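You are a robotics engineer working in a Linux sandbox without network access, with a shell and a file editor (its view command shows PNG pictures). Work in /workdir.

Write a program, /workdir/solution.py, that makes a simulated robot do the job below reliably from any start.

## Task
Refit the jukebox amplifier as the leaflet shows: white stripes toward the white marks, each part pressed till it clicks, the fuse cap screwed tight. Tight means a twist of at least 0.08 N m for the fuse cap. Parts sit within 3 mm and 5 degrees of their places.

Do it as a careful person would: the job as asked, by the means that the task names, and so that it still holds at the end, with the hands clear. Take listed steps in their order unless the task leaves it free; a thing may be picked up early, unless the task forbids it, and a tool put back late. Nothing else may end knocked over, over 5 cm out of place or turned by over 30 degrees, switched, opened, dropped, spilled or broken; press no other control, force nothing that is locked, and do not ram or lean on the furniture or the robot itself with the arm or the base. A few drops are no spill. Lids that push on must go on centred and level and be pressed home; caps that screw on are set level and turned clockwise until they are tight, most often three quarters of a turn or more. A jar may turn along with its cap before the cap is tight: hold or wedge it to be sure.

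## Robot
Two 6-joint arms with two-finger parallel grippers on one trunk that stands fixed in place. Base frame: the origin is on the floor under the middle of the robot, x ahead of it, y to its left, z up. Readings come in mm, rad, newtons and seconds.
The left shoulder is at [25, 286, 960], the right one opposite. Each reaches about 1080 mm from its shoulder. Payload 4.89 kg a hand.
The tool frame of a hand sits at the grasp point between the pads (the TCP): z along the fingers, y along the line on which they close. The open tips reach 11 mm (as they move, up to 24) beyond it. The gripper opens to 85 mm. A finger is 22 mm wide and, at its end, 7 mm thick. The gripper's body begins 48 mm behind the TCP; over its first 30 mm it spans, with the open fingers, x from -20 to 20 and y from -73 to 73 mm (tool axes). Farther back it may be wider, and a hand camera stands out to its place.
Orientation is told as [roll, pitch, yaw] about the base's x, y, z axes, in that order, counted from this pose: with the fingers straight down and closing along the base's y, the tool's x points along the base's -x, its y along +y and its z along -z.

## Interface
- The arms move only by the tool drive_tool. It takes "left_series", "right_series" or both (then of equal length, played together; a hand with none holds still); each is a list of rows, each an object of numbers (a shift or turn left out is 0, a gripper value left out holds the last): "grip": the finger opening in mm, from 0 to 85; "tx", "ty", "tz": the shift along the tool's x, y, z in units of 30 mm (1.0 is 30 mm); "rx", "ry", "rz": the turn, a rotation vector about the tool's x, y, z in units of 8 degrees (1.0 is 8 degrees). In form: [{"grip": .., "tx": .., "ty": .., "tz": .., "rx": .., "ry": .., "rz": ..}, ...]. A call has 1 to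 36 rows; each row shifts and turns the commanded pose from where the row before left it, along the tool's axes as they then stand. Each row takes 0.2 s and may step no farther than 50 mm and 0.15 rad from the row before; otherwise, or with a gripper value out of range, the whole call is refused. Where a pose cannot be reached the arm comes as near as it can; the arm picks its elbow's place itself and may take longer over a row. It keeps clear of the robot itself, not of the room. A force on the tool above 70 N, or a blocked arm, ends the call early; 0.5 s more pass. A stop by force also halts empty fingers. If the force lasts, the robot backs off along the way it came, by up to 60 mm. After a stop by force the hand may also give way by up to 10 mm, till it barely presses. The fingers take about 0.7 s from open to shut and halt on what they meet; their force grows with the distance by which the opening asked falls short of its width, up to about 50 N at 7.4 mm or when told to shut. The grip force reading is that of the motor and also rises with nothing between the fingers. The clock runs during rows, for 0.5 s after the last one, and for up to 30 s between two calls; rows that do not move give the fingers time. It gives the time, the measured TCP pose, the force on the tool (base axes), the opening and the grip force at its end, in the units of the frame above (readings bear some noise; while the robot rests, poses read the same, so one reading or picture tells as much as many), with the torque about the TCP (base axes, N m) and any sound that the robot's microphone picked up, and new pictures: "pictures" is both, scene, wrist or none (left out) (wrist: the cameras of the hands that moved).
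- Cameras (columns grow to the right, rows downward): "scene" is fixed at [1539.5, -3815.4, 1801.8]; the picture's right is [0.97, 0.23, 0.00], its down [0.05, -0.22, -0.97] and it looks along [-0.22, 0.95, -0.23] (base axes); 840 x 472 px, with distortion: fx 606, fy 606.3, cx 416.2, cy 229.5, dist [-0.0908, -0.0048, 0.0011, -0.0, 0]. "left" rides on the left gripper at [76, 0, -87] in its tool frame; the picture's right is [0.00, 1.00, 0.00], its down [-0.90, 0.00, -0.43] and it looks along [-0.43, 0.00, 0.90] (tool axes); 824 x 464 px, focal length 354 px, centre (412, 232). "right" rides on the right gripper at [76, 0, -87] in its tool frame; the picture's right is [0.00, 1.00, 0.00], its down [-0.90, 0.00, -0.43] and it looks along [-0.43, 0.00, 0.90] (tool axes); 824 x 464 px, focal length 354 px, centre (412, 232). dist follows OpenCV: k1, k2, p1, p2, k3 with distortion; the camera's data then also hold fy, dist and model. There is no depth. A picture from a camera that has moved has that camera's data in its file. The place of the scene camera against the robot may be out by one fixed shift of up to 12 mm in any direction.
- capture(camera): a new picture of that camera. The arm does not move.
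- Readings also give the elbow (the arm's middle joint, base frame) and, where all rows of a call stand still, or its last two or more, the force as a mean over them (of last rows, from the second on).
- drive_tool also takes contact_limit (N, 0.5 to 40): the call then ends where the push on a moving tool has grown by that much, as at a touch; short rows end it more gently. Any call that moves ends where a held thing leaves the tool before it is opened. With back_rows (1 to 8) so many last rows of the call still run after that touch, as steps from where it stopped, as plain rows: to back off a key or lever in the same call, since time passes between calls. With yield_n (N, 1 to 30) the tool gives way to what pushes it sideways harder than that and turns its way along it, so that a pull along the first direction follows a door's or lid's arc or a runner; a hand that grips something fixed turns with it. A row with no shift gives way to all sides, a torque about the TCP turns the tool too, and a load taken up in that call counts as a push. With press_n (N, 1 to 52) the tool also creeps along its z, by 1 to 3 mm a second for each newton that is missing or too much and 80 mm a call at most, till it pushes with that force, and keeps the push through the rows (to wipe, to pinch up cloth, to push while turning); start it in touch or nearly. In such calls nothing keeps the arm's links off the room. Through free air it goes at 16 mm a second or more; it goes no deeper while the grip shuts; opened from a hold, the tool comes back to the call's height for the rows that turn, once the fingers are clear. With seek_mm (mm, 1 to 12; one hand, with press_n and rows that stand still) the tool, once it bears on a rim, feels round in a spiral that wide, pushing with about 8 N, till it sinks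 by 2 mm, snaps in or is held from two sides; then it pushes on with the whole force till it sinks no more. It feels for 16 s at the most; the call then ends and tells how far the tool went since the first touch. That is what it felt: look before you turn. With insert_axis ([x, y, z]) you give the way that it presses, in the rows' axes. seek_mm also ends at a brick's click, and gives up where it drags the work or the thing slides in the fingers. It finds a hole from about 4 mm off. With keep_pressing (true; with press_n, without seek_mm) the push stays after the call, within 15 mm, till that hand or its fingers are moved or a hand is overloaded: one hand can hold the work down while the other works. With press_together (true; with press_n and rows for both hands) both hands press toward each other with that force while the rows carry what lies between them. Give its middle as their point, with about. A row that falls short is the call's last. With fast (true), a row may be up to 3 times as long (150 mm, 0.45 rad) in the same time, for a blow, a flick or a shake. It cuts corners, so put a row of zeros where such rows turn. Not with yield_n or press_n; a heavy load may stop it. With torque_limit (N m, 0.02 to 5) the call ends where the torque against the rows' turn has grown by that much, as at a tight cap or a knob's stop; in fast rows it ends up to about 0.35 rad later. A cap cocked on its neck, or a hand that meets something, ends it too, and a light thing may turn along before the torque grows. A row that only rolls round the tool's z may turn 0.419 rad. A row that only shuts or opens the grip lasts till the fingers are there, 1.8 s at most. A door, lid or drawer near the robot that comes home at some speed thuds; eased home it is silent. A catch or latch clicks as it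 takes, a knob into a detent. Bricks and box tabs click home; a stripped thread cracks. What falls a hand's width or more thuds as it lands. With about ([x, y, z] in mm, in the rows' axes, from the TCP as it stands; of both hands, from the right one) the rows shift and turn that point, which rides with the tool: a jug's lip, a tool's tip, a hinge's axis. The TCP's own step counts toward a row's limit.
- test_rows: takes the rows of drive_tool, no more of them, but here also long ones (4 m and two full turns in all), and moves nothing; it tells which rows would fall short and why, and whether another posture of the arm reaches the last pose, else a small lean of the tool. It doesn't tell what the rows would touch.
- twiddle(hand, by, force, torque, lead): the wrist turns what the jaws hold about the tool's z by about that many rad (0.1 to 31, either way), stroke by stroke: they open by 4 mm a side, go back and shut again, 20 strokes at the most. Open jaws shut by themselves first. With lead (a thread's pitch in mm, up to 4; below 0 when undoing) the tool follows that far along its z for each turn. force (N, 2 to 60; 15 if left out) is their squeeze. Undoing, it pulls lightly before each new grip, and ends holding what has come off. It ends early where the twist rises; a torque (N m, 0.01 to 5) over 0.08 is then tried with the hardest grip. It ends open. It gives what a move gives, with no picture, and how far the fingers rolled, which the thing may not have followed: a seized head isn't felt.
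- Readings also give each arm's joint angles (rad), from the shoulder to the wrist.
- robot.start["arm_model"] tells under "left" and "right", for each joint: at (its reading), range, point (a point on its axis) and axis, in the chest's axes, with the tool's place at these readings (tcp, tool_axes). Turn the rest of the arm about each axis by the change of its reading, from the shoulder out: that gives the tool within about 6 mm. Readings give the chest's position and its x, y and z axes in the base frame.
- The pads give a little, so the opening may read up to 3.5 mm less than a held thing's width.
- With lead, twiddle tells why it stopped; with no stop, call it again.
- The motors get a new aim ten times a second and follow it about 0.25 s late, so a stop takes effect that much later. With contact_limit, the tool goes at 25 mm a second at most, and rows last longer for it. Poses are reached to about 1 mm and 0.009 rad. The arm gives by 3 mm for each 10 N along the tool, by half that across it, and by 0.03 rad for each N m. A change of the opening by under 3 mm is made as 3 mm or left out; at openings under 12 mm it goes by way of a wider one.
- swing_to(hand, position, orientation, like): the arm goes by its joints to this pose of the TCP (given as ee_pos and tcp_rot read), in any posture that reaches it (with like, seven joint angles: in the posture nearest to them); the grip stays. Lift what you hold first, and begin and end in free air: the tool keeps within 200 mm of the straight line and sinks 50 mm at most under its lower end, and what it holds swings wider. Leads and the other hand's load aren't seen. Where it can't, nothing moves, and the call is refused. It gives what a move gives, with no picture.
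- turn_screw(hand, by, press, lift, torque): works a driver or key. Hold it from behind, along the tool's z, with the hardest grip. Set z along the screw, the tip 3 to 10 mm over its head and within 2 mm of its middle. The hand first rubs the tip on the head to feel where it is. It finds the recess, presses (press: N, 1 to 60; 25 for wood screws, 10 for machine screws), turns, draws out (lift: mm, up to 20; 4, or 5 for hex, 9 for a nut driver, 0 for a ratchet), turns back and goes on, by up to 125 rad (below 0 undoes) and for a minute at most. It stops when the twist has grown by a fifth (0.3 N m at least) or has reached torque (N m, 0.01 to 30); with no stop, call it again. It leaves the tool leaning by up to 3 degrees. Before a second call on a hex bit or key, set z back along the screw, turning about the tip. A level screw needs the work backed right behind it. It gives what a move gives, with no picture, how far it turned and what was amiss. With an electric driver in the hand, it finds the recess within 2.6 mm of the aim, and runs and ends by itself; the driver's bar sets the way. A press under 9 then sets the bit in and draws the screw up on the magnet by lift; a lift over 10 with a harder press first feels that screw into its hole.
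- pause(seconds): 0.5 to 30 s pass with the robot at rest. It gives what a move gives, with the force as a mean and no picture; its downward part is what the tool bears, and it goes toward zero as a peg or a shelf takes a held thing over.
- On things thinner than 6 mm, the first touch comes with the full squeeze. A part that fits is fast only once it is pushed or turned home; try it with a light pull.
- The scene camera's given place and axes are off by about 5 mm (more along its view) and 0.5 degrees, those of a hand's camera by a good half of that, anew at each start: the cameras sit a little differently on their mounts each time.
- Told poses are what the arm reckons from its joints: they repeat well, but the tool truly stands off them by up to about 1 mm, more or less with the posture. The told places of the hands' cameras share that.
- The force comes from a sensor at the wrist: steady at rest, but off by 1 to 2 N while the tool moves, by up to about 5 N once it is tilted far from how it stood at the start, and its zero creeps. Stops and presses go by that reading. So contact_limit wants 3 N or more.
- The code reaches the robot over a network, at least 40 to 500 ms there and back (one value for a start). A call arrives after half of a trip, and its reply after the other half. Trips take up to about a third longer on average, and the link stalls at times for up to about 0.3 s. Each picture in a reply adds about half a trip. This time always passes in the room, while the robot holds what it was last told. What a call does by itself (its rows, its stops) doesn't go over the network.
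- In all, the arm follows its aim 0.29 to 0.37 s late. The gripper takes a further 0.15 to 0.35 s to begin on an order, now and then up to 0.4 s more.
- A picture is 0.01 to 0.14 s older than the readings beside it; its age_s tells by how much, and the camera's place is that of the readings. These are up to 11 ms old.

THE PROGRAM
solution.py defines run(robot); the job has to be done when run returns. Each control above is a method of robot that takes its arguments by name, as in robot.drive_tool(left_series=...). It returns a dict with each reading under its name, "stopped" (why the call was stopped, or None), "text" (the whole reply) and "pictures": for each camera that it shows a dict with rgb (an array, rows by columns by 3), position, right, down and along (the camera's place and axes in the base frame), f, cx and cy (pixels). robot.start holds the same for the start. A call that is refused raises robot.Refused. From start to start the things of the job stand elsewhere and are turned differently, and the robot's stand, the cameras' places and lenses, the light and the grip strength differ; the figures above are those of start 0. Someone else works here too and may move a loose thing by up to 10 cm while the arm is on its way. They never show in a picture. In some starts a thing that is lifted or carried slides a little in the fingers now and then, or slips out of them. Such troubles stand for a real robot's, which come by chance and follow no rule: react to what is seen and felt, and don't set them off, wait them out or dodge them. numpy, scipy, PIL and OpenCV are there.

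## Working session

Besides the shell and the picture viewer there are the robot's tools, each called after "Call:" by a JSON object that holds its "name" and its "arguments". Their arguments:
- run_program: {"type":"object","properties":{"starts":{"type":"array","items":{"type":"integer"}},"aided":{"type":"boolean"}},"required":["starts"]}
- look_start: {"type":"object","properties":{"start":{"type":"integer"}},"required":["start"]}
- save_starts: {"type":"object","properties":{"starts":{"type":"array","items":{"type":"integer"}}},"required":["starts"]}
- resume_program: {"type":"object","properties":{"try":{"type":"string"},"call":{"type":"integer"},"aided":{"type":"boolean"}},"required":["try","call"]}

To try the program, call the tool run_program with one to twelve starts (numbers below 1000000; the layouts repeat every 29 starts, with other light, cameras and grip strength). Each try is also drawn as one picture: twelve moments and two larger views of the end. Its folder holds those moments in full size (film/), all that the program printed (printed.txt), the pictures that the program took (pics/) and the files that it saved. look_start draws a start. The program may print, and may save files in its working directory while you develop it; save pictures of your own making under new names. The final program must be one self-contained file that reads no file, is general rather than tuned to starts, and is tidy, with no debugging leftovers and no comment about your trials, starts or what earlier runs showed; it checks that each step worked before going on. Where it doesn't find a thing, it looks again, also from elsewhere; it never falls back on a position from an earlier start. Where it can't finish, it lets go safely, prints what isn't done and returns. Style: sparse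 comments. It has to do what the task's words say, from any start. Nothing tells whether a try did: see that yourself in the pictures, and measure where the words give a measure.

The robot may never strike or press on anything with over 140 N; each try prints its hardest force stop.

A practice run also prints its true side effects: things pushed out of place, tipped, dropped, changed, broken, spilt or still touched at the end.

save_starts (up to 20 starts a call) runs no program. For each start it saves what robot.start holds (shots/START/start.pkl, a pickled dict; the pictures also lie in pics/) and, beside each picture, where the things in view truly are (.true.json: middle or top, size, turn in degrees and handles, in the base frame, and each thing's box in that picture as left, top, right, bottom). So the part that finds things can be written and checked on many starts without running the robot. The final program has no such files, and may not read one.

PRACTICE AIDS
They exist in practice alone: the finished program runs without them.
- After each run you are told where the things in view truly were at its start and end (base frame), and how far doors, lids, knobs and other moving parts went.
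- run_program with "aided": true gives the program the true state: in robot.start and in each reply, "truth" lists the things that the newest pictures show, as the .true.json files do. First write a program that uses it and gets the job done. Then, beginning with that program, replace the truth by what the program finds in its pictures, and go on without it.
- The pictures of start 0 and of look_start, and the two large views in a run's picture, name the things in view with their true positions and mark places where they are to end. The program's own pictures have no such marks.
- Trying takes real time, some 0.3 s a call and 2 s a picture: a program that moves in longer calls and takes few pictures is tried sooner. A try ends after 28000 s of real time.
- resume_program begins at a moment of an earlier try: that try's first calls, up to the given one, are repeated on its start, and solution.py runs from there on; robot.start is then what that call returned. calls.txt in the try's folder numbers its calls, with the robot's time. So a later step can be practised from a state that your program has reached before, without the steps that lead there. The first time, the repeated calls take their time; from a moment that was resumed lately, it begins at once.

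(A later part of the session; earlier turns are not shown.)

```bash
cd /workdir && cat src/d1_chassis.py src/d2_outline.py src/d3_scene.py
```

```text
# ---------------------------------------------------------------- finding the chassis

SOCKETS = ([(vector(x, y, 66.2), 8, 8.75, 1.4) for x, y in OCTAL_SOCKETS]
           + [(vector(x, y, 62.1), 9, 5.9, 0.8) for x, y in SMALL_SOCKETS])


def spot_chassis(views, table):
    """The rough pose of the chassis, by its green deck, and how well that matches."""
    def green(view):
        light, red, blue = cv2.split(view.tone)
        return (red < -0.06) & (red > -0.35) & (blue < 0.03) & (blue > -0.18) & (light > 4.1)

    def deck(x, y):
        outside = np.maximum(np.abs(x) - 150, np.abs(y) - 95)
        pattern = (outside < 0) - 0.5 * ((outside > 10) & (outside < 40))
        pattern[(np.abs(np.abs(x) - 105) < 35) & (np.abs(y - 60) < 25)] = -2
        for (sx, sy, _), _, ring, _ in SOCKETS:
            pattern[np.hypot(x - sx, y - sy) < 2 * ring] = -3
        return pattern / np.abs(pattern).sum()

    grid = Grid(shift(650, 0, table), 650, 1000, 5)
    return grid.peak(*grid.search([grid.vote(views, DECK + 6, green)], deck, 230, circle(120)))


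def sight_sockets(view, chassis, reach):
    """The (place on the chassis, pixel) of each socket whose ring of holes shows within reach of its place."""
    sightings = []
    for centre, holes, ring, hole in SOCKETS:
        pose = chassis @ frame(centre)
        area, stamp = (Grid(pose, ring * 1.3 + extra, ring * 1.3 + extra, 0.25) for extra in (reach, 0))
        if view.flatten(view.clear, stamp).min() < 1:
            continue
        angles = (np.arange(holes)[:, None, None] + 0.5) * 2 * np.pi / holes
        distance = np.hypot(stamp.x - ring * np.cos(angles), stamp.y - ring * np.sin(angles)).min(0)
        pixel = norm(view.camera[:3, 3] - pose[:3, 3]) / view.focal
        pattern = blur(np.float32(distance > hole), 0.6 * pixel / 0.25)
        match = cv2.matchTemplate(view.flatten(view.tone, area)[..., 0], pattern, cv2.TM_CCOEFF_NORMED)
        _, best, _, (i, j) = cv2.minMaxLoc(match)
        if best > 0.7 and 0 < min(i, j) and max(i, j) < len(match) - 1:
            fine = [(a - c) / (2 * (a + c - 2 * b)) for a, b, c in (match[j, i - 1:i + 2], match[j - 1:j + 2, i])]
            offset = (np.add((i, j), fine) - (len(match) - 1) / 2) * 0.25
            sightings.append((centre, view.project(apply(pose, [*offset, 0]))))
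    return sightings


def calibrate(views, chassis):
    """Fits the chassis pose and corrects the cameras' mounts; gives the pose and the sightings that agree, by hand."""
    mounts = {view.hand: view.mount for view in views}

    def errors(x, seen):
        for k, mount in enumerate(mounts.values()):
            mount[:] = x[4 + 6 * k:10 + 6 * k]
        pose = chassis @ shift(*x[:3]) @ turn(z=x[3])
        misses = [view.project(apply(pose, places)) - pixels for view, places, pixels in seen]
        return np.r_[np.ravel(np.vstack(misses)), x[2] / 20, x[4:] / np.tile([6] * 3 + [0.02] * 3, len(mounts))]

    for reach in (13, 9, 3):
        seen = [(view, *map(np.array, zip(*found))) for view in views if (found := sight_sockets(view, chassis, reach))]
        if not seen:
            raise Failed('the sockets do not show')
        fit = least_squares(errors, np.r_[np.zeros(4), *mounts.values()], args=(seen,), loss='soft_l1', f_scale=0.6,
                            x_scale='jac')
        hands = np.concatenate([[view.hand] * len(places) for view, places, _ in seen])
        good = norm(errors(fit.x, seen)[:2 * len(hands)].reshape(-1, 2), axis=1) < 1.2
        chassis = chassis @ shift(*fit.x[:3]) @ turn(z=fit.x[3])
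    return chassis, {hand: good[hands == hand].sum() for hand in mounts}


# ---------------------------------------------------------------- fitting a part's outline

def shows(kind, points, eye):
    """Which points of a part the part itself does not hide from the eye."""
    ray = points[:, None] + unit(eye - points)[:, None] * np.geomspace(1.5, 100, 14)[:, None]
    within = (ray[..., 2] > kind.pins + 0.1) & (ray[..., 2] < kind.length - 0.1)
    return ~(within & (norm(ray[..., :2], axis=-1) < kind.radius(ray[..., 2]) - 0.25)).any(1)


def outline(kind, eye, sunk=0):
    """Points on the edges that a part shows to an eye, and their tangents, in the part's frame."""
    z = np.arange(kind.pins + 0.75, kind.length, 1.5)
    r, flare = kind.radius(z), (kind.radius(z + 0.2) - kind.radius(z - 0.2)) / 0.4
    cosine = (r + flare * (eye[2] - z)) / max(np.hypot(*eye[:2]), 1e-3)
    z, r, flare, cosine = (np.tile(a[np.abs(cosine) < 1], 2) for a in (z, r, flare, cosine))
    a = np.arctan2(eye[1], eye[0]) + np.arccos(cosine) * np.repeat([1, -1], len(z) // 2)
    points, tangents = [vector(r * np.cos(a), r * np.sin(a), z)], [vector(flare * np.cos(a), flare * np.sin(a), 1)]
    rims = [(z, kind.width(z - 0.01, z + 0.01) / 2) for z in {kind.pins, *(end for end, _ in kind.zones)}]
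    for z, r in rims + list(kind.rings):
        a = circle(int(4 * r))
        points.append(vector(r * np.cos(a), r * np.sin(a), z))
        tangents.append(vector(-np.sin(a), np.cos(a), 0))
    points, tangents = np.vstack(points), np.vstack(tangents)
    inner = (norm(points[:, :2], axis=1) < kind.radius(points[:, 2]) - 1) & (points[:, 2] % kind.length > 0)
    shown = (shows(kind, points, eye) | inner & (points[:, :2] @ eye[:2] > 0)) & (points[:, 2] >= sunk)
    return points[shown], tangents[shown]


def edges_across(view, pixels, normals, offsets):
    """From 0 to 1: how sharp an edge the picture has at each offset along each normal, and square to it."""
    spots = pixels[:, None] + normals[:, None] * offsets[:, None]
    across, along = (norm((sample(view.tone, spots + step) - sample(view.tone, spots - step)) * [0.5, 0.35, 0.35], axis=-1)
                     for step in (normals[:, None], normals[:, None, ::-1] * [1, -1]))
    strength = np.maximum(across - 0.7 * along, 0)
    crest = (strength / (ndimage.maximum_filter1d(strength, 7) + 1e-6)) ** 4
    return crest * strength ** 2 / (strength ** 2 + 0.04 ** 2) * sample(view.clear, spots)


def fit_outline(kind, views, place, spread, sunk=0):
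    """The x, within about spread of 0, for which the part at place(x, view) best fits the edges, and the fit, 0 to 1."""
    spread = np.asarray(spread, float)
    x, score, offsets = 0 * spread, 0, np.arange(-30, 30.1, 0.5)
    random = np.random.default_rng(0)
    for width in (1.0, 0.3):
        profiles, levers = [], []
        for view in views:
            pose = place(x, view)
            points, tangents = outline(kind, apply(inv(pose), view.camera[:3, 3]), sunk)
            pixels = view.project(apply(pose, points))
            normals = unit(view.project(apply(pose, points + 0.1 * tangents)) - pixels)[:, ::-1] * [1, -1]
            shown = sample(view.clear, pixels) > 0.99
            moved = [view.project(apply(place(x + step, view), points)) - pixels for step in np.diag(spread / 10)]
            profiles.append(edges_across(view, pixels[shown], normals[shown], offsets))
            levers.append(10 * (np.array(moved) * normals).sum(-1).T[shown])
        profiles, levers = np.vstack(profiles), np.vstack(levers)
        if len(levers) < 20:
            return x, 0
        rows, best, scatter = np.arange(len(levers)), 0 * x, width * np.eye(len(x))
        for _ in range(8):
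            soft = ndimage.gaussian_filter1d(profiles, 0.7 + 0.5 * np.sqrt(((levers @ scatter) ** 2).sum(1).mean()))
            tries = np.vstack([best, best + random.normal(size=(300, len(x))) @ scatter.T])
            at = np.clip(np.rint(2 * tries @ levers.T).astype(int) + 60, 0, 120)
            gain = soft[rows, at].mean(1) / soft.max(1).mean() - 0.02 * ((tries + x / spread) ** 2).sum(1)
            elite = tries[np.argsort(-gain)[:25]]
            best, scatter = elite[:8].mean(0), np.linalg.cholesky(1.3 * np.cov(elite.T) + 1e-6 * np.eye(len(x)))
        at = np.clip(np.rint(2 * levers @ best).astype(int) + 60, 0, 120)
        x, score = x + best * spread, ndimage.maximum_filter1d(profiles, 3)[rows, at].mean()
    return x, score


def fit_part(kind, views, pose, spread, sunk=0):
    """Refits a pose; spread is how far off it may be across and along the part, in tilt, and in height."""
    middle = shift(z=kind.length / 2)
    centre, (aside, tilt, height) = pose @ middle, spread

    def place(x, _=None):
        return shift(*x[:3]) @ centre @ turn(x[3], x[4], 0) @ inv(middle)

    x, score = fit_outline(kind, views, place, [aside, aside, height, tilt, tilt], sunk)
    return place(x), score


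def likeness(tone, material):
    middle, spread = np.float32(MATERIALS[material])
    off = np.square((tone - middle) / spread) @ np.float32([1, 1, 1])
    return np.exp(-off * off / 4)


def colour_match(part, views):
    """From 0 to 1: how well the pictures show the part's materials where they belong."""
    kind = part.kind
    side = np.arange(kind.pins + 1, kind.length, 2)
    lid = np.arange(4, kind.girth - 2, 1.5) if kind.flat else side[:0]
    z, r, up = np.r_[side, 0 * lid + kind.length], np.r_[kind.radius(side), lid], np.r_[0 * side, 0 * lid + 1]
    k, angle = combos(np.arange(len(z)), circle(16))
    z, out, up = z[k], vector(np.cos(angle), np.sin(angle), 0), up[k, None]
    points, normals = r[k, None] * out + z[:, None] * UP, (1 - up) * out + up * UP
    zone = kind.zone(z)
    sums, weights = 0, 0
    for view in views:
        eye, pixels = apply(inv(part.pose), view.camera[:3, 3]), view.project(apply(part.pose, points))
        facing = (normals * unit(eye - points)).sum(1)
        weight = np.maximum(facing, 0) ** 2 * shows(kind, points, eye) * sample(view.clear, pixels)
        tone = sample(view.tone, pixels) - np.outer(sample(view.table_light, np.minimum(pixels / 8, [102, 57])), [1, 0, 0])
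        like = np.choose(zone, [likeness(tone, material) for _, material in kind.zones])
        sums, weights = sums + np.bincount(zone, weight * like), weights + np.bincount(zone, weight)
    seen = weights > 0.15 * weights.max()
    return np.exp(np.mean(np.log((sums[seen] + 0.5) / (weights[seen] + 1)))) if seen.any() else 0.5


# ---------------------------------------------------------------- the scene

CLUTTER_TOP = 26
LIKELY = 0.3    # the rating from which a part counts as seen


def rectangle(x, y, half_x, half_y):
    outside = np.maximum(np.abs(x) - half_x, np.abs(y) - half_y)
    return (outside < 0) * (outside > -40) - 1.0 * ((outside > 0) & (outside < 25))


def footprint(kind, upright):
    """The pattern, in the layers of Scene.layers, of a part that rests at the origin with its top toward x."""
    def pattern(x, y):
        z, step = x + kind.length / 2, np.hypot(x[0, 1] - x[0, 0], y[0, 1] - y[0, 0])
        depth = np.minimum(kind.radius(z) - np.abs(y), kind.length / 2 - np.abs(x))
        if upright:
            depth = kind.girth - np.hypot(x, y)
        gx, gy = slope(np.clip(np.float32(depth / step), -0.7, 0.7))
        edges = np.array([gx * gx - gy * gy, 2 * gx * gy]) * (z > kind.pins - 8 * upright - 2)
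        zones = np.array([(depth > 0) & (kind.zone(z) == k) for k in range(len(kind.zones))])
        zones = zones / zones.sum((1, 2), keepdims=True) ** 0.5
        ring = (depth < -3) & (depth > -9)
        return [0.25 * ring / ring.sum(), *(1.5 * edges / np.hypot(*edges).sum()), *(zones / zones.sum())]
    return pattern


def lying(kind, place):
    """The pose of a part that lies with its middle over place, its top toward that frame's x."""
    return place @ shift(z=kind.girth) @ turn(y=np.pi / 2) @ shift(z=-kind.length / 2)


def overlap(a, b):
    return gap_to_balls(a.balls(), b.balls()) < -0.6 * min(a.kind.girth, b.kind.girth)


class Scene:
    """What is known of the table and the things on it."""

    def __init__(self):
        self.table, self.chassis, self.block = USUAL_TABLE, None, None
        self.grid = self.bare = self.top = self.clutter = None
        self.leaflets, self.parts, self.fitted, self.mistaken = [], [], [], []

    def bench(self):
        """The chassis frame, turned so that its y points away from the robot."""
        return self.chassis @ turn(z=np.pi * (self.chassis[:2, 1] @ self.chassis[:2, 3] < 0))

    def wanted(self, kind):
        return sum(seat.kind is kind for seat in JOB if seat not in self.fitted)

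    # What stands in the way

    def furniture(self):
        if self.grid is None:
            return [Solid(shift(900, 0, self.table), (650, 1500, 268))]
        solids = chassis_solids(self.chassis) + [s for pose in self.leaflets for s in leaflet_solids(pose)]
        solids += solids_of(Part(seat.kind, self.chassis @ seat.pose()) for seat in self.fitted)
        if self.block is not None:
            solids.append(Solid(self.block @ shift(z=BLOCK_TOP / 2), (93, 85.5, BLOCK_TOP / 2)))
        return solids

    def loose_gaps(self, balls, ignore=()):
        gaps = gap_to_solids(balls, solids_of(part for part in self.parts if part not in ignore))
        if self.clutter is None:
            return gaps
        aside = sample(self.clutter, self.grid.cells(balls[..., :3]))
        above = balls[..., 2] - self.table - CLUTTER_TOP
        away = np.where((aside > 0) & (above > 0), np.hypot(aside, above), np.maximum(aside, above))
        return np.minimum(gaps, (away - balls[..., 3]).min(-1))

    def in_sight(self, eyes, point):
        """Whether no furniture stands between each eye and the point."""
        steps = np.arange(18, 300, 8)
        ray = point + unit(eyes - point)[..., None, :] * steps[:, None]
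        beyond = steps > norm(eyes - point, axis=-1)[..., None]
        return gap_to_solids(np.concatenate([ray, -1000.0 * beyond[..., None]], -1), self.furniture(), 3) > 2

    # The map

    def covered(self, solids, margin):
        mask = np.zeros(self.grid.shape, np.uint8)
        for solid in solids:
            cv2.fillConvexPoly(mask, cv2.convexHull(np.int32(self.grid.cells(solid.points()) + 0.5)), 1)
        return cv2.dilate(mask, disc(margin / self.grid.step)) > 0

    def distance_from(self, mask):
        return np.float32(ndimage.distance_transform_edt(~mask) * self.grid.step)

    def map_clutter(self):
        """Notes how far each cell lies from things on the table that are neither parts nor furniture."""
        known = self.covered(self.furniture(), 10) | self.covered(solids_of(self.parts), 4)
        things = cv2.morphologyEx(np.uint8(self.top & ~self.bare & ~known), cv2.MORPH_OPEN, disc(3)) > 0
        self.clutter = self.distance_from(things) - self.distance_from(~things) + 1

    def bare_pixels(self, view):
        """The plain patches of a picture that lie on what is known to be bare table."""
        patch = view.flatten(view.plain, self.grid, 0, cv2.INTER_NEAREST).ravel()
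        count = view.plain.max() + 1
        good = np.bincount(patch, self.bare.ravel(), count) > 0.3 * np.bincount(patch, None, count) + 80
        return good[view.plain] & (view.plain > 0)

    def lay_out(self, views, chassis):
        """Maps the bare table, the leaflets and the block round the chassis."""
        self.chassis, self.table = chassis, chassis[2, 3]
        grid = self.grid = Grid(self.bench() @ shift(100, -20), 640, 400, 2)
        agreed = np.uint8(grid.vote(views, 0, lambda view: view.plain > 0) > 0.9)
        _, patches, sizes, _ = cv2.connectedComponentsWithStats(cv2.morphologyEx(agreed, cv2.MORPH_OPEN, disc(3)))
        self.bare = (patches > 0) & (sizes[patches, 4] * grid.step ** 2 > 20000)
        if not self.bare.any():
            raise Failed('the table does not show')
        shown = grid.vote(views, 0, lambda view: 1) > 0.5
        votes = grid.vote(views, 0, self.bare_pixels)
        self.bare = shown & (votes > -0.9)
        sure = cv2.morphologyEx(np.uint8(votes > 0.9), cv2.MORPH_OPEN, disc(3))
        self.top = cv2.fillConvexPoly(0 * sure, cv2.convexHull(cv2.findNonZero(sure)), 1) > 0

        behind = grid.y > 190
        yaws = np.arange(-12, 13, 1.5) * DEG
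        match, yaw = grid.search([shown - 2.0 * self.bare], lambda x, y: rectangle(x, y, 212, 98), 260, yaws)
        self.leaflets = []
        for _ in range(2):
            self.leaflets.append(grid.peak(np.where(behind, match, -np.inf), yaw)[0])
            behind = behind & (grid.distance(self.leaflets[-1][:3, 3]) > 420)
        self.find_block(views)
        self.map_clutter()

    def find_block(self, views):
        def wooden(view):
            light, red, blue = cv2.split(view.tone)
            return (red - blue > 0.15) & (red > 0) & (red < 0.5) & (light > 4.2)

        def top(x, y):
            pattern = rectangle(x, y, 92.5, 85)
            for hole_x, hole_y, radius, _ in itertools.chain(*BLOCK_HOLES.values()):
                pattern[np.hypot(x - hole_x, y - hole_y) < radius] = -3
            return pattern / np.abs(pattern).sum()

        pose, _ = self.grid.peak(*self.grid.search([self.grid.vote(views, BLOCK_TOP, wooden)], top, 160, circle(60)))
        close, yaws = Grid(pose, 180, 180, 1), np.arange(-5, 5.1, 0.5) * DEG
        pose, match = close.peak(*close.search([close.vote(views, BLOCK_TOP, wooden)], top, 130, yaws))
        self.block = pose if match > 0.45 else None

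    def refresh(self, views, point):
        """Brings the map round a point up to date."""
        near, shown, bare = self.grid.distance(point) < 130, True, False
        for view in views:
            view.set_bare(self.bare_pixels(view))
            shown &= view.flatten(view.unhidden(self.furniture(), self.table), self.grid) > 0.99
            bare |= view.flatten(view.bare, self.grid) > 0
        self.bare = np.where(near, bare | self.bare & ~shown, self.bare)

    def remove(self, part):
        self.parts.remove(part)
        self.bare |= self.covered(part.solids(), 4)

    # The parts

    def layers(self, views, kind, height):
        """Maps at a height over the table: of bare table, of edges by their direction, and of a kind's materials."""
        grid, fine = self.grid, Grid(self.grid.pose, self.grid.x.max(), self.grid.y.max(), self.grid.step / 2)
        bare, sums, total = 0, np.zeros((2 + len(kind.zones), *grid.shape), np.float32), 1e-3
        for view in views:
            eye = view.camera[:3, 3]
            above = float(eye[2] - self.table - height)
            weight = (above ** 2 * 300 / (grid.distance(eye) ** 2 + above ** 2) ** 1.5) ** 4
            weight *= view.flatten(view.unhidden(self.furniture(), self.table + height), grid, height)
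            gx, gy = slope(view.flatten(view.tone[..., 0], fine, height))
            edges = [cv2.pyrDown(e / (gx * gx + gy * gy + 0.04 ** 2)) for e in (gx * gx - gy * gy, 2 * gx * gy)]
            tone = view.flatten(view.against_table(), grid, height)
            sums += weight * np.array(edges + [likeness(tone, name) for _, name in kind.zones])
            bare, total = np.maximum(bare, view.flatten(view.bare, grid, height) * (weight > 1e-3)), total + weight
        return [bare, *(sums[:2] / total), *(sums[2:] / total * (1 - bare))]

    def propose(self, views, kind, upright, level, where):
        """Yields the parts that the pictures suggest, resting at a level on the cells that where marks."""
        layers = self.layers(views, kind, level + (kind.length if upright else kind.girth))
        match, yaw = self.grid.search(layers, footprint(kind, upright), max(kind.length / 2, kind.girth) + 14,
                                      [0] if upright else circle(36))
        match[~where] = 0
        for _ in range(self.wanted(kind) + 2):
            place, best = self.grid.peak(match, yaw)
            if best < 1:
                break
            match[self.grid.distance(place[:3, 3]) < 0.2 * kind.length + kind.girth] = 0
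            place = shift(z=level) @ place
            yield Part(kind, place if upright else lying(kind, place))

    def rate(self, views, part):
        """Refits a resting part, either way round, in the nearest views that show it, and rates it from 0 to 1."""
        kind, points = part.kind, part.balls()[:, :3]
        views = [view for view in views
                 if view.read(view.clear, points).mean() > 0.8 and self.in_sight(view.camera[:3, 3], part.centre)]
        views = sorted(views, key=lambda view: norm(view.camera[:3, 3] - part.centre))[:3]
        if not views:
            return 0
        starts = [part.pose] + [part.turned_over()] * (kind.plain and not part.upright)
        spread = (2.5, 0.02, 0.7) if part.upright else (3, 0.1, 1.5)
        part.pose, edges = max((fit_part(kind, views, pose, spread, part.sunk) for pose in starts), key=lambda f: f[1])
        return edges * (0.7 if part.sunk else colour_match(part, views) ** 0.5)

    def find_parts(self, views):
        """Takes stock of the parts that are not fitted yet."""
        for view in views:
            view.set_bare(self.bare_pixels(view))
        table = (self.distance_from(self.top) < 20) & ~self.bare & ~self.covered(self.furniture(), 4)
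        self.parts = []

        def accept(guesses):
            rated = [(self.rate(views, part), part) for part in guesses]
            for rating, part in sorted(rated, key=lambda r: -r[0] * (r[1].kind.length * r[1].kind.girth) ** 0.25):
                if (rating > LIKELY and part.kind in missing()
                        and not any(overlap(part, other) for other in self.parts + self.mistaken)):
                    self.parts.append(part)

        def missing():
            return [kind for kind in KINDS if sum(part.kind is kind for part in self.parts) < self.wanted(kind)]

        holes = [Part(kind, self.block @ shift(x, y, z), BLOCK_TOP - z) for kind in missing()
                 for x, y, _, z in BLOCK_HOLES.get(kind, ()) if self.block is not None]
        accept(holes + [part for kind in missing() if kind is not FUSE
                        for part in self.propose(views, kind, kind.flat, 0, table)])
        self.map_clutter()
```

```bash
cd /workdir && cat src/d4_held.py src/e_motion.py src/x_dev.py
```

```text
# ---------------------------------------------------------------- a part in the hand

def centred(pose, kind, width):
    """A part's pose in the tool frame, as the shutting fingers leave it."""
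    middle = shift(z=kind.length / 2)
    axis = pose[:3, 2]
    settled = unit(axis * ([0, 1, 0] if abs(axis[1]) > 0.8 else [1, 0, 1]))
    return frame((pose @ middle)[:3, 3] * [1, 0, 1], (turn(*np.cross(axis, settled)) @ pose)[:3, :3]) @ inv(middle)


def fit_held(arm, views):
    """Refits the pose of an arm's load, and tells how well it fits."""
    load = arm.load
    pivot = frame(load.centre)

    def in_hand(x):
        return shift(*x[:3]) @ pivot @ turn(*x[3:6]) @ inv(pivot) @ load.pose

    def place(x, view):
        return shift(*x[6:] * (view.hand != arm.name)) @ view.tools[arm.name] @ in_hand(x)

    x, score = fit_outline(load.kind, views, place, [2.5, 0.3, 3, 0.01, 0.07, 0.01, 1, 1, 1])
    load.pose = in_hand(x)
    return score


def base_band(arm, view, angles):
    """The brightness round the base of an arm's load at angles from where it faces the camera, and that azimuth."""
    def place(x, _=None):
        return frame(view.camera[:3, :2] @ x) @ view.tools[arm.name] @ arm.load.pose

    pose = place(fit_outline(BASE, [view], place, [1.2, 1.2])[0])
    x, y, _ = apply(inv(pose), view.camera[:3, 3])
    facing = np.arctan2(y, x)
    points = 17 * vector(np.cos(facing + angles), np.sin(facing + angles), 0)[:, None] + np.arange(14, 25)[:, None] * UP
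    return np.median(view.read(view.tone, apply(pose, points))[..., 0], axis=1), facing


def find_stripe(arm, views):
    """The azimuth of the stripe. Glints stay put from view to view as the part rolls, and the stripe does not."""
    angles = np.arange(-55, 56) * DEG
    light, facing = map(np.array, zip(*[base_band(arm, view, angles) for view in views]))
    rise = ndimage.uniform_filter1d(light - np.median(light, axis=0), 13) * np.cos(angles)
    k, i = np.unravel_index(rise.argmax(), rise.shape)
    return facing[k] + angles[i]


def centre_stripe(arm, view):
    """The azimuth of the middle of a stripe that faces the camera."""
    angles = np.arange(-30, 30.1, 0.25) * DEG
    light, facing = base_band(arm, view, angles)
    light = np.exp(light)
    low, high = np.percentile(light, (30, 90))
    white = np.clip((light - low) / (high - low) * 3 - 1, 0, 1)
    if high < 1.5 * low or not 10 < white.sum() / 4 < 26:
        raise Failed('its stripe does not show')
    return facing + np.average(angles, weights=white)


def has_moved(part, view):
    before = part.pose
    after, score = fit_part(part.kind, [view], before, (2.5, 0.02, 0.3), part.sunk)
    return False


def socket_offset(view, chassis):
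    """How far the sockets, as a view shows them, stand from where they are thought to be."""
    offsets = []
    for place, pixel in sight_sockets(view, chassis, 4):
        point, ray = apply(chassis, place), view.camera[:3, :3] @ [*(pixel - view.centre) / view.focal, 1]
        offsets.append((view.camera[:3, 3] + ray * (point[2] - view.camera[2, 3]) / ray[2] - point)[:2])
    return np.median(offsets, axis=0) if offsets else 0


# ---------------------------------------------------------------- moving

MARGIN = 12
TRUNK = [Solid(shift(-40, 0, 750), (170, 250, 750)), Solid(shift(0, 0, 900), (150, 510, 120))]


class Arm:
    def __init__(self, name, start):
        self.name = name
        side = 1 if name == 'left' else -1
        self.chain = Chain(side, np.add(start['chest position'], start['arm_model'][name]['point'][0]))
        self.mount, self.cast = np.zeros(6), colour_cast(start['pictures'][name]['rgb'])
        self.load, self.held_width, self.parked = None, 0, False
        self.read(start)
        self.aim = self.measured

    def read(self, reply):
        def value(key):
            return np.asarray(reply[f'{self.name}_{key}'], float)

        self.measured = frame(value('ee_pos'), Rotation.from_euler('xyz', value('tcp_rot')).as_matrix()) @ DOWN
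        self.q = np.delete(value('joint angles'), 2)
        self.opening, self.force, self.torque = float(value('width')), value('force'), value('torque')

    def balls(self, q, opening=None, loaded=True):
        tool, links = self.chain.forward(q)
        own = hand_balls(min(round(self.opening if opening is None else opening), 85))
        if self.load and loaded:
            own = np.vstack([own, self.load.balls()])
        return np.concatenate([placed(tool, own), links], -2)

    def reaches(self, paths):
        """Joint angles along paths (n, k, 4, 4), and which paths the arm can follow."""
        q = self.chain.joints(paths)
        return q, np.isfinite(q).all((1, 2)) & (np.abs(np.diff(q, axis=1)) < 0.7).all((1, 2))


class Mover:
    """Plans and makes moves that keep clear of the scene."""

    def __init__(self, robot, scene):
        self.robot, self.scene = robot, scene
        self.arms = [Arm(name, robot.start) for name in ('left', 'right')]
        self.random = np.random.default_rng(0)
        self.clicks = 0

    def other(self, arm):
        return self.arms[arm is self.arms[0]]

    def gaps(self, balls, ignore=(), squeeze=0, floor=0):
        """How far spheres are from all but the arms; loose things count as smaller by squeeze, the table as lower by floor."""
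        return np.min([gap_to_solids(balls, self.scene.furniture()), gap_to_solids(balls[..., :-2, :], TRUNK),
                       (balls[..., 2] - balls[..., 3]).min(-1) - self.scene.table + floor,
                       self.scene.loose_gaps(balls, ignore) + squeeze], axis=0)

    def gaps_on_way(self, arm, q):
        balls, other = arm.balls(q), self.other(arm)
        return np.minimum(self.gaps(balls), gap_to_balls(balls, other.balls(other.q)))

    def sweep(self, arm, a, b):
        """Joint angles from a to b, in steps that a row can take."""
        t = np.linspace(0, 1, 41)
        poses = arm.chain.forward(a + (b - a) * t[:, None])[0]
        steps = inv(poses[:-1]) @ poses[1:]
        length = np.r_[0, np.cumsum(np.maximum(norm(steps[:, :3, 3], axis=1) / 42, angle_of(steps) / 0.13) + 1e-6)]
        t = np.interp(np.linspace(0, length[-1], int(length[-1]) + 2), length, t)
        return a + (b - a) * t[1:, None]

    def route(self, arm, goal):
        """Joint waypoints to the goal, or None."""
        start = arm.q
        ends = self.gaps_on_way(arm, np.array([start, goal]))
        places = arm.chain.forward(np.array([start, goal]))[0]
        if not ends[1] > -1:
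            return None

        def clear(a, b):
            q = np.linspace(a, b, 3 * len(self.sweep(arm, a, b)) + 1)
            away = norm(arm.chain.forward(q)[0][:, None, :3, 3] - places[:, :3, 3], axis=-1)
            return (self.gaps_on_way(arm, q) >= np.minimum(MARGIN, (ends - 1 + 0.1 * away).min(1))).all()

        if clear(start, goal):
            return [goal]
        lifts = [shift(z=z) @ shift(*-back * unit((p[:3, 3] - arm.chain.base) * [1, 1, 0])) @ p
                 for p in places for z, back in ((60, 0), (130, 30), (220, 100), (300, 200))]
        nodes = [q for q in arm.chain.joints(np.array(lifts)) if np.isfinite(q[0])]
        for spread in (0.0, 0.3, 0.6):
            mix = self.random.random((14, 1))
            extra = start * mix + goal * (1 - mix) + spread * self.random.normal(size=(14, 6))
            extra[:, 1] -= self.random.uniform(0.1, 0.6, 14)
            nodes += list(np.clip(extra, JOINTS_LOW, JOINTS_HIGH))
            nodes = [q for q, gap in zip(nodes, self.gaps_on_way(arm, np.array(nodes))) if gap > MARGIN]
            path = shortest_path([start, goal] + nodes, clear)
            if path:
                return path
        return None

    def take(self, reply):
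        for arm in self.arms:
            arm.read(reply)
        self.clicks += any(word in str(reply.get('heard')) for word in ('snap', 'click'))
        return reply

    def drive(self, arm, rows, **options):
        """Plays rows, and tells whether they ran to their end."""
        for k in range(0, len(rows), 36):
            stopped = self.take(self.robot.drive_tool(**{arm.name + '_series': rows[k:k + 36]}, **options))['stopped']
            if stopped:
                arm.aim = arm.measured
                break
        if arm.load and arm.opening < arm.held_width - 5:
            arm.load = None
            raise Failed('the part slipped out')
        return not stopped

    def follow(self, arm, poses, **options):
        steps = inv(np.concatenate([arm.aim[None], poses[:-1]])) @ poses
        turns = Rotation.from_matrix(steps[:, :3, :3]).as_rotvec() / (8 * DEG)
        rows = [dict(zip(('tx', 'ty', 'tz', 'rx', 'ry', 'rz'), map(float, [*step[:3, 3] / 30, *rv])))
                for step, rv in zip(steps, turns)]
        arm.aim = poses[-1]
        return self.drive(arm, rows, **options)

    def straight(self, arm, pose, step=20, **options):
        return self.follow(arm, np.concatenate([between(arm.aim, pose, step), [pose]]), **options)

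    def go(self, arm, pose):
        """Moves through free air, sending the other arm aside if that has nothing to do there."""
        goal, other = arm.chain.joints(pose), self.other(arm)
        way = self.route(arm, goal)
        if not way and not other.load and not other.parked:
            self.park(other)
            way = self.route(arm, goal)
        if not way:
            raise Failed(f'no clear way for the {arm.name} arm')
        legs = [self.sweep(arm, a, b) for a, b in zip([arm.q] + way, way)]
        arm.parked = False
        self.settle(arm)
        done = self.follow(arm, arm.chain.forward(np.vstack([np.vstack([leg, leg[-1]]) for leg in legs]))[0])
        if self.settle(arm) or not done:
            if norm(arm.measured[:3, 3] - pose[:3, 3]) > 15:
                raise Failed(f'the {arm.name} arm was held up')
            self.straight(arm, pose)

    def settle(self, arm):
        """In free air the hand is where it was sent: mends the reckoning of that, and tells whether it had to."""
        for _ in range(2):
            if norm(arm.measured[:3, 3] - arm.aim[:3, 3]) < 1.8 and angle_of(inv(arm.aim) @ arm.measured) < 0.02:
                return False
            self.drive(arm, [{}] * 2)
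        arm.aim = arm.measured
        return True

    def park(self, arm):
        if not arm.parked:
            arm.parked = True
            self.go(arm, shift(400, arm.chain.side * 560, self.scene.table + 380) @ DOWN)
            arm.parked = True

    def grip(self, arm, opening):
        self.drive(arm, [{'grip': float(np.clip(opening, 0, 85))}])

    def picture(self, arm):
        return self.view(arm, self.robot.capture(camera=arm.name)['pictures'][arm.name])

    def view(self, arm, picture):
        return View(picture, arm, self.arms)


def shortest_path(nodes, clear):
    """The way from the first node to the second, testing only those legs that a shortest way uses."""
    nodes = np.array(nodes)
    cost = norm((nodes[:, None] - nodes) * [3, 3, 2, 1, 1, 0.5], axis=-1) + 0.5
    cost[0, 1] = cost[1, 0] = np.inf
    tested = set()
    while True:
        before = dijkstra(cost, indices=0, return_predecessors=True)[1]
        path = [1]
        while path[0] > 0:
            path.insert(0, before[path[0]])
        if path[0] < 0:
            return None
        for a, b in zip(path, path[1:]):
            if (a, b) not in tested and not clear(nodes[a], nodes[b]):
                cost[a, b] = cost[b, a] = np.inf
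                break
            tested.add((a, b))
        else:
            return list(nodes[path[1:]])




# ---- dev only
import pickle, time, traceback
np.set_printoptions(suppress=True, precision=1, linewidth=200)
_out = open('trace.txt', 'w'); _print = print
def print(*a): _print(*a, file=_out, flush=True)
SEEN = set()
def short(t):
    t = str(t); key = ''.join(c for c in t if c.isalpha()).replace('left', '').replace('right', '')
    if key in SEEN: return t[t.find(':') + 1:][:45] if ':' in t else t[:45]
    SEEN.add(key); return t
class Spy:
    def __init__(s, robot): s.r, s.start, s.Refused, s.n, s.truth, s.last = robot, robot.start, robot.Refused, 0, robot.start.get('truth'), {}
    def __getattr__(s, name):
        def call(**k):
            r = getattr(s.r, name)(**k); s.n += 1
            if name == 'capture': s.truth = r.get('truth')
            else: s.last = r
            opts = {a: b for a, b in k.items() if 'series' not in a and a != 'insert_axis'}
            if name != 'capture' and (r['stopped'] or r.get('heard') or name != 'drive_tool' or 'press_n' in k):
                h = 'left' if 'left_series' in k or k.get('hand') == 'left' else 'right'
                print('   #%d' % s.n, h[0], opts, 'z', r[h + '_ee_pos'][2], 'F', r[h + '_force'], 'w', r[h + '_width'], r.get('heard') or '', r.get('the %s tool went since the first touch' % h, ''), short(r['stopped']))
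            return r
        return call
LOG, STACK = [], []
def true_of(f, part, pose):
    c = apply(pose, [0, 0, part.kind.length / 2]); T = [t for t in f.robot.truth or [] if part.kind.name in t['name']]
    if not T: return 'no truth'
    t = min(T, key=lambda t: norm(t['centre'] - c))
    return 'err %s tilt %.0f/%s yaw %.0f/%s' % (c - t['centre'], np.arccos(pose[2, 2]) / DEG, t['tilt'], np.arctan2(pose[1, 0], pose[0, 0]) / DEG, t['yaw'])
def spy_on(name):
    old = getattr(Fitter, name)
    def new(self, *a, **k):
        STACK.append(name); t0, n0 = time.process_time(), self.robot.n
        try: r = old(self, *a, **k)
        finally: STACK.pop()
        note = ''
        if name == 'locate': note = true_of(self, a[0], a[0].pose)
        if name == 'plan_pick' and r: note = 'c %.1f %s p%.0f s%.0f w%.0f play %d' % (r[0], r[1].name, np.arccos(-r[2].pose[2, 2]) / DEG, apply(r[2].pose, [0, 0, tip(r[2].width)])[2], r[2].width, r[3])
        if name in ('hold', 'inspect'): note = '%s w %.1f foot %s axis %s' % (a[0].name, a[0].opening, a[0].load.pose[:3, 3], a[0].load.pose[:3, 2] / DEG)
        if name in ('push', 'lower'): note = 'z %.1f F %s' % (a[0].measured[2, 3] - (a[2][2, 3] if name == 'lower' else a[1] + 4), a[0].force)
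        if name == 'fit': note = '===== ' + a[0].kind.name; pickle.dump(LOG, open('log.pkl', 'wb'))
        if name in ('find_chassis', 'take_stock'): note = 'table %.1f, %d parts %s' % (self.scene.table, len(self.scene.parts), [(p.kind.name, true_start(self, p)) for p in self.scene.parts if true_start(self, p) > 4])
        print(' ' * len(STACK) + name, '#%d-%d' % (n0 + 1, self.robot.n), '%.0fs' % (time.process_time() - t0), note)
        return r
    setattr(Fitter, name, new)
def true_start(f, p):
    return round(min([norm(t['centre'] - p.centre) for l in LOG[-20:] for t in l['truth'] or [] if p.kind.name in t['name']] or [0]))
for _n in 'find_chassis take_stock locate plan_pick drag hold hand_over inspect put_down lower push press_on_top screw fit'.split(): spy_on(_n)
_view = Mover.view
def view(self, arm, picture):
    v = _view(self, arm, picture); d = {k: x for k, x in v.__dict__.items() if k != 'rgb'}
    LOG.append(dict(n=self.robot.n, view=d, tag=tuple(STACK), truth=self.robot.truth, seat=len(self.scene.fitted), chassis=self.scene.chassis,
                    loads={a.name: (a.load.kind.name, a.load.pose.copy(), a.held_width) for a in self.arms if a.load}, parts=[(p.kind.name, p.pose.copy(), p.sunk) for p in self.scene.parts]))
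    return v
Mover.view = view
_fit_held = fit_held
def fit_held(arm, views):
    before = arm.load.centre; r = _fit_held(arm, views)
    print('    fit_held %.2f moved %s' % (r, arm.load.centre - before), true_of(FITTER[0], arm.load, arm.measured @ arm.load.pose)); return r
_socket_offset = socket_offset
def socket_offset(view, chassis):
    r = _socket_offset(view, chassis); a = [a for a in FITTER[0].arms if a.load][0]
    print('    sockets', np.array(r), true_of(FITTER[0], a.load, a.measured @ a.load.pose)); return r
_settle = Mover.settle
def settle(self, arm):
    d = arm.measured[:3, 3] - arm.aim[:3, 3]; a = angle_of(inv(arm.aim) @ arm.measured); r = _settle(self, arm)
    if r: print('   #%d ASTRAY' % self.robot.n, arm.name, d, '%.3f' % a, 'q', arm.q.round(2).tolist(), self.robot.last.get('text', '')[-200:] if norm(d) > 15 else '')
    return r
Mover.settle = settle
_centre_stripe = centre_stripe
def centre_stripe(arm, view):
    r = _centre_stripe(arm, view); print('    stripe %.1f' % (r / DEG)); return r
FITTER = []; _init = Fitter.__init__
def init(self, *a): _init(self, *a); FITTER.append(self)
Fitter.__init__ = init
_run = run
def run(robot):
    try: _run(Spy(robot))
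    except Exception: print(traceback.format_exc()); _print('CRASH', traceback.format_exc()[-200:])
    pickle.dump(LOG, open('log.pkl', 'wb'))
    _print('fitted', len(FITTER[0].scene.fitted)); print('cpu %.0f' % time.process_time(), 'clock', FITTER[0].robot.last.get('clock'))
```

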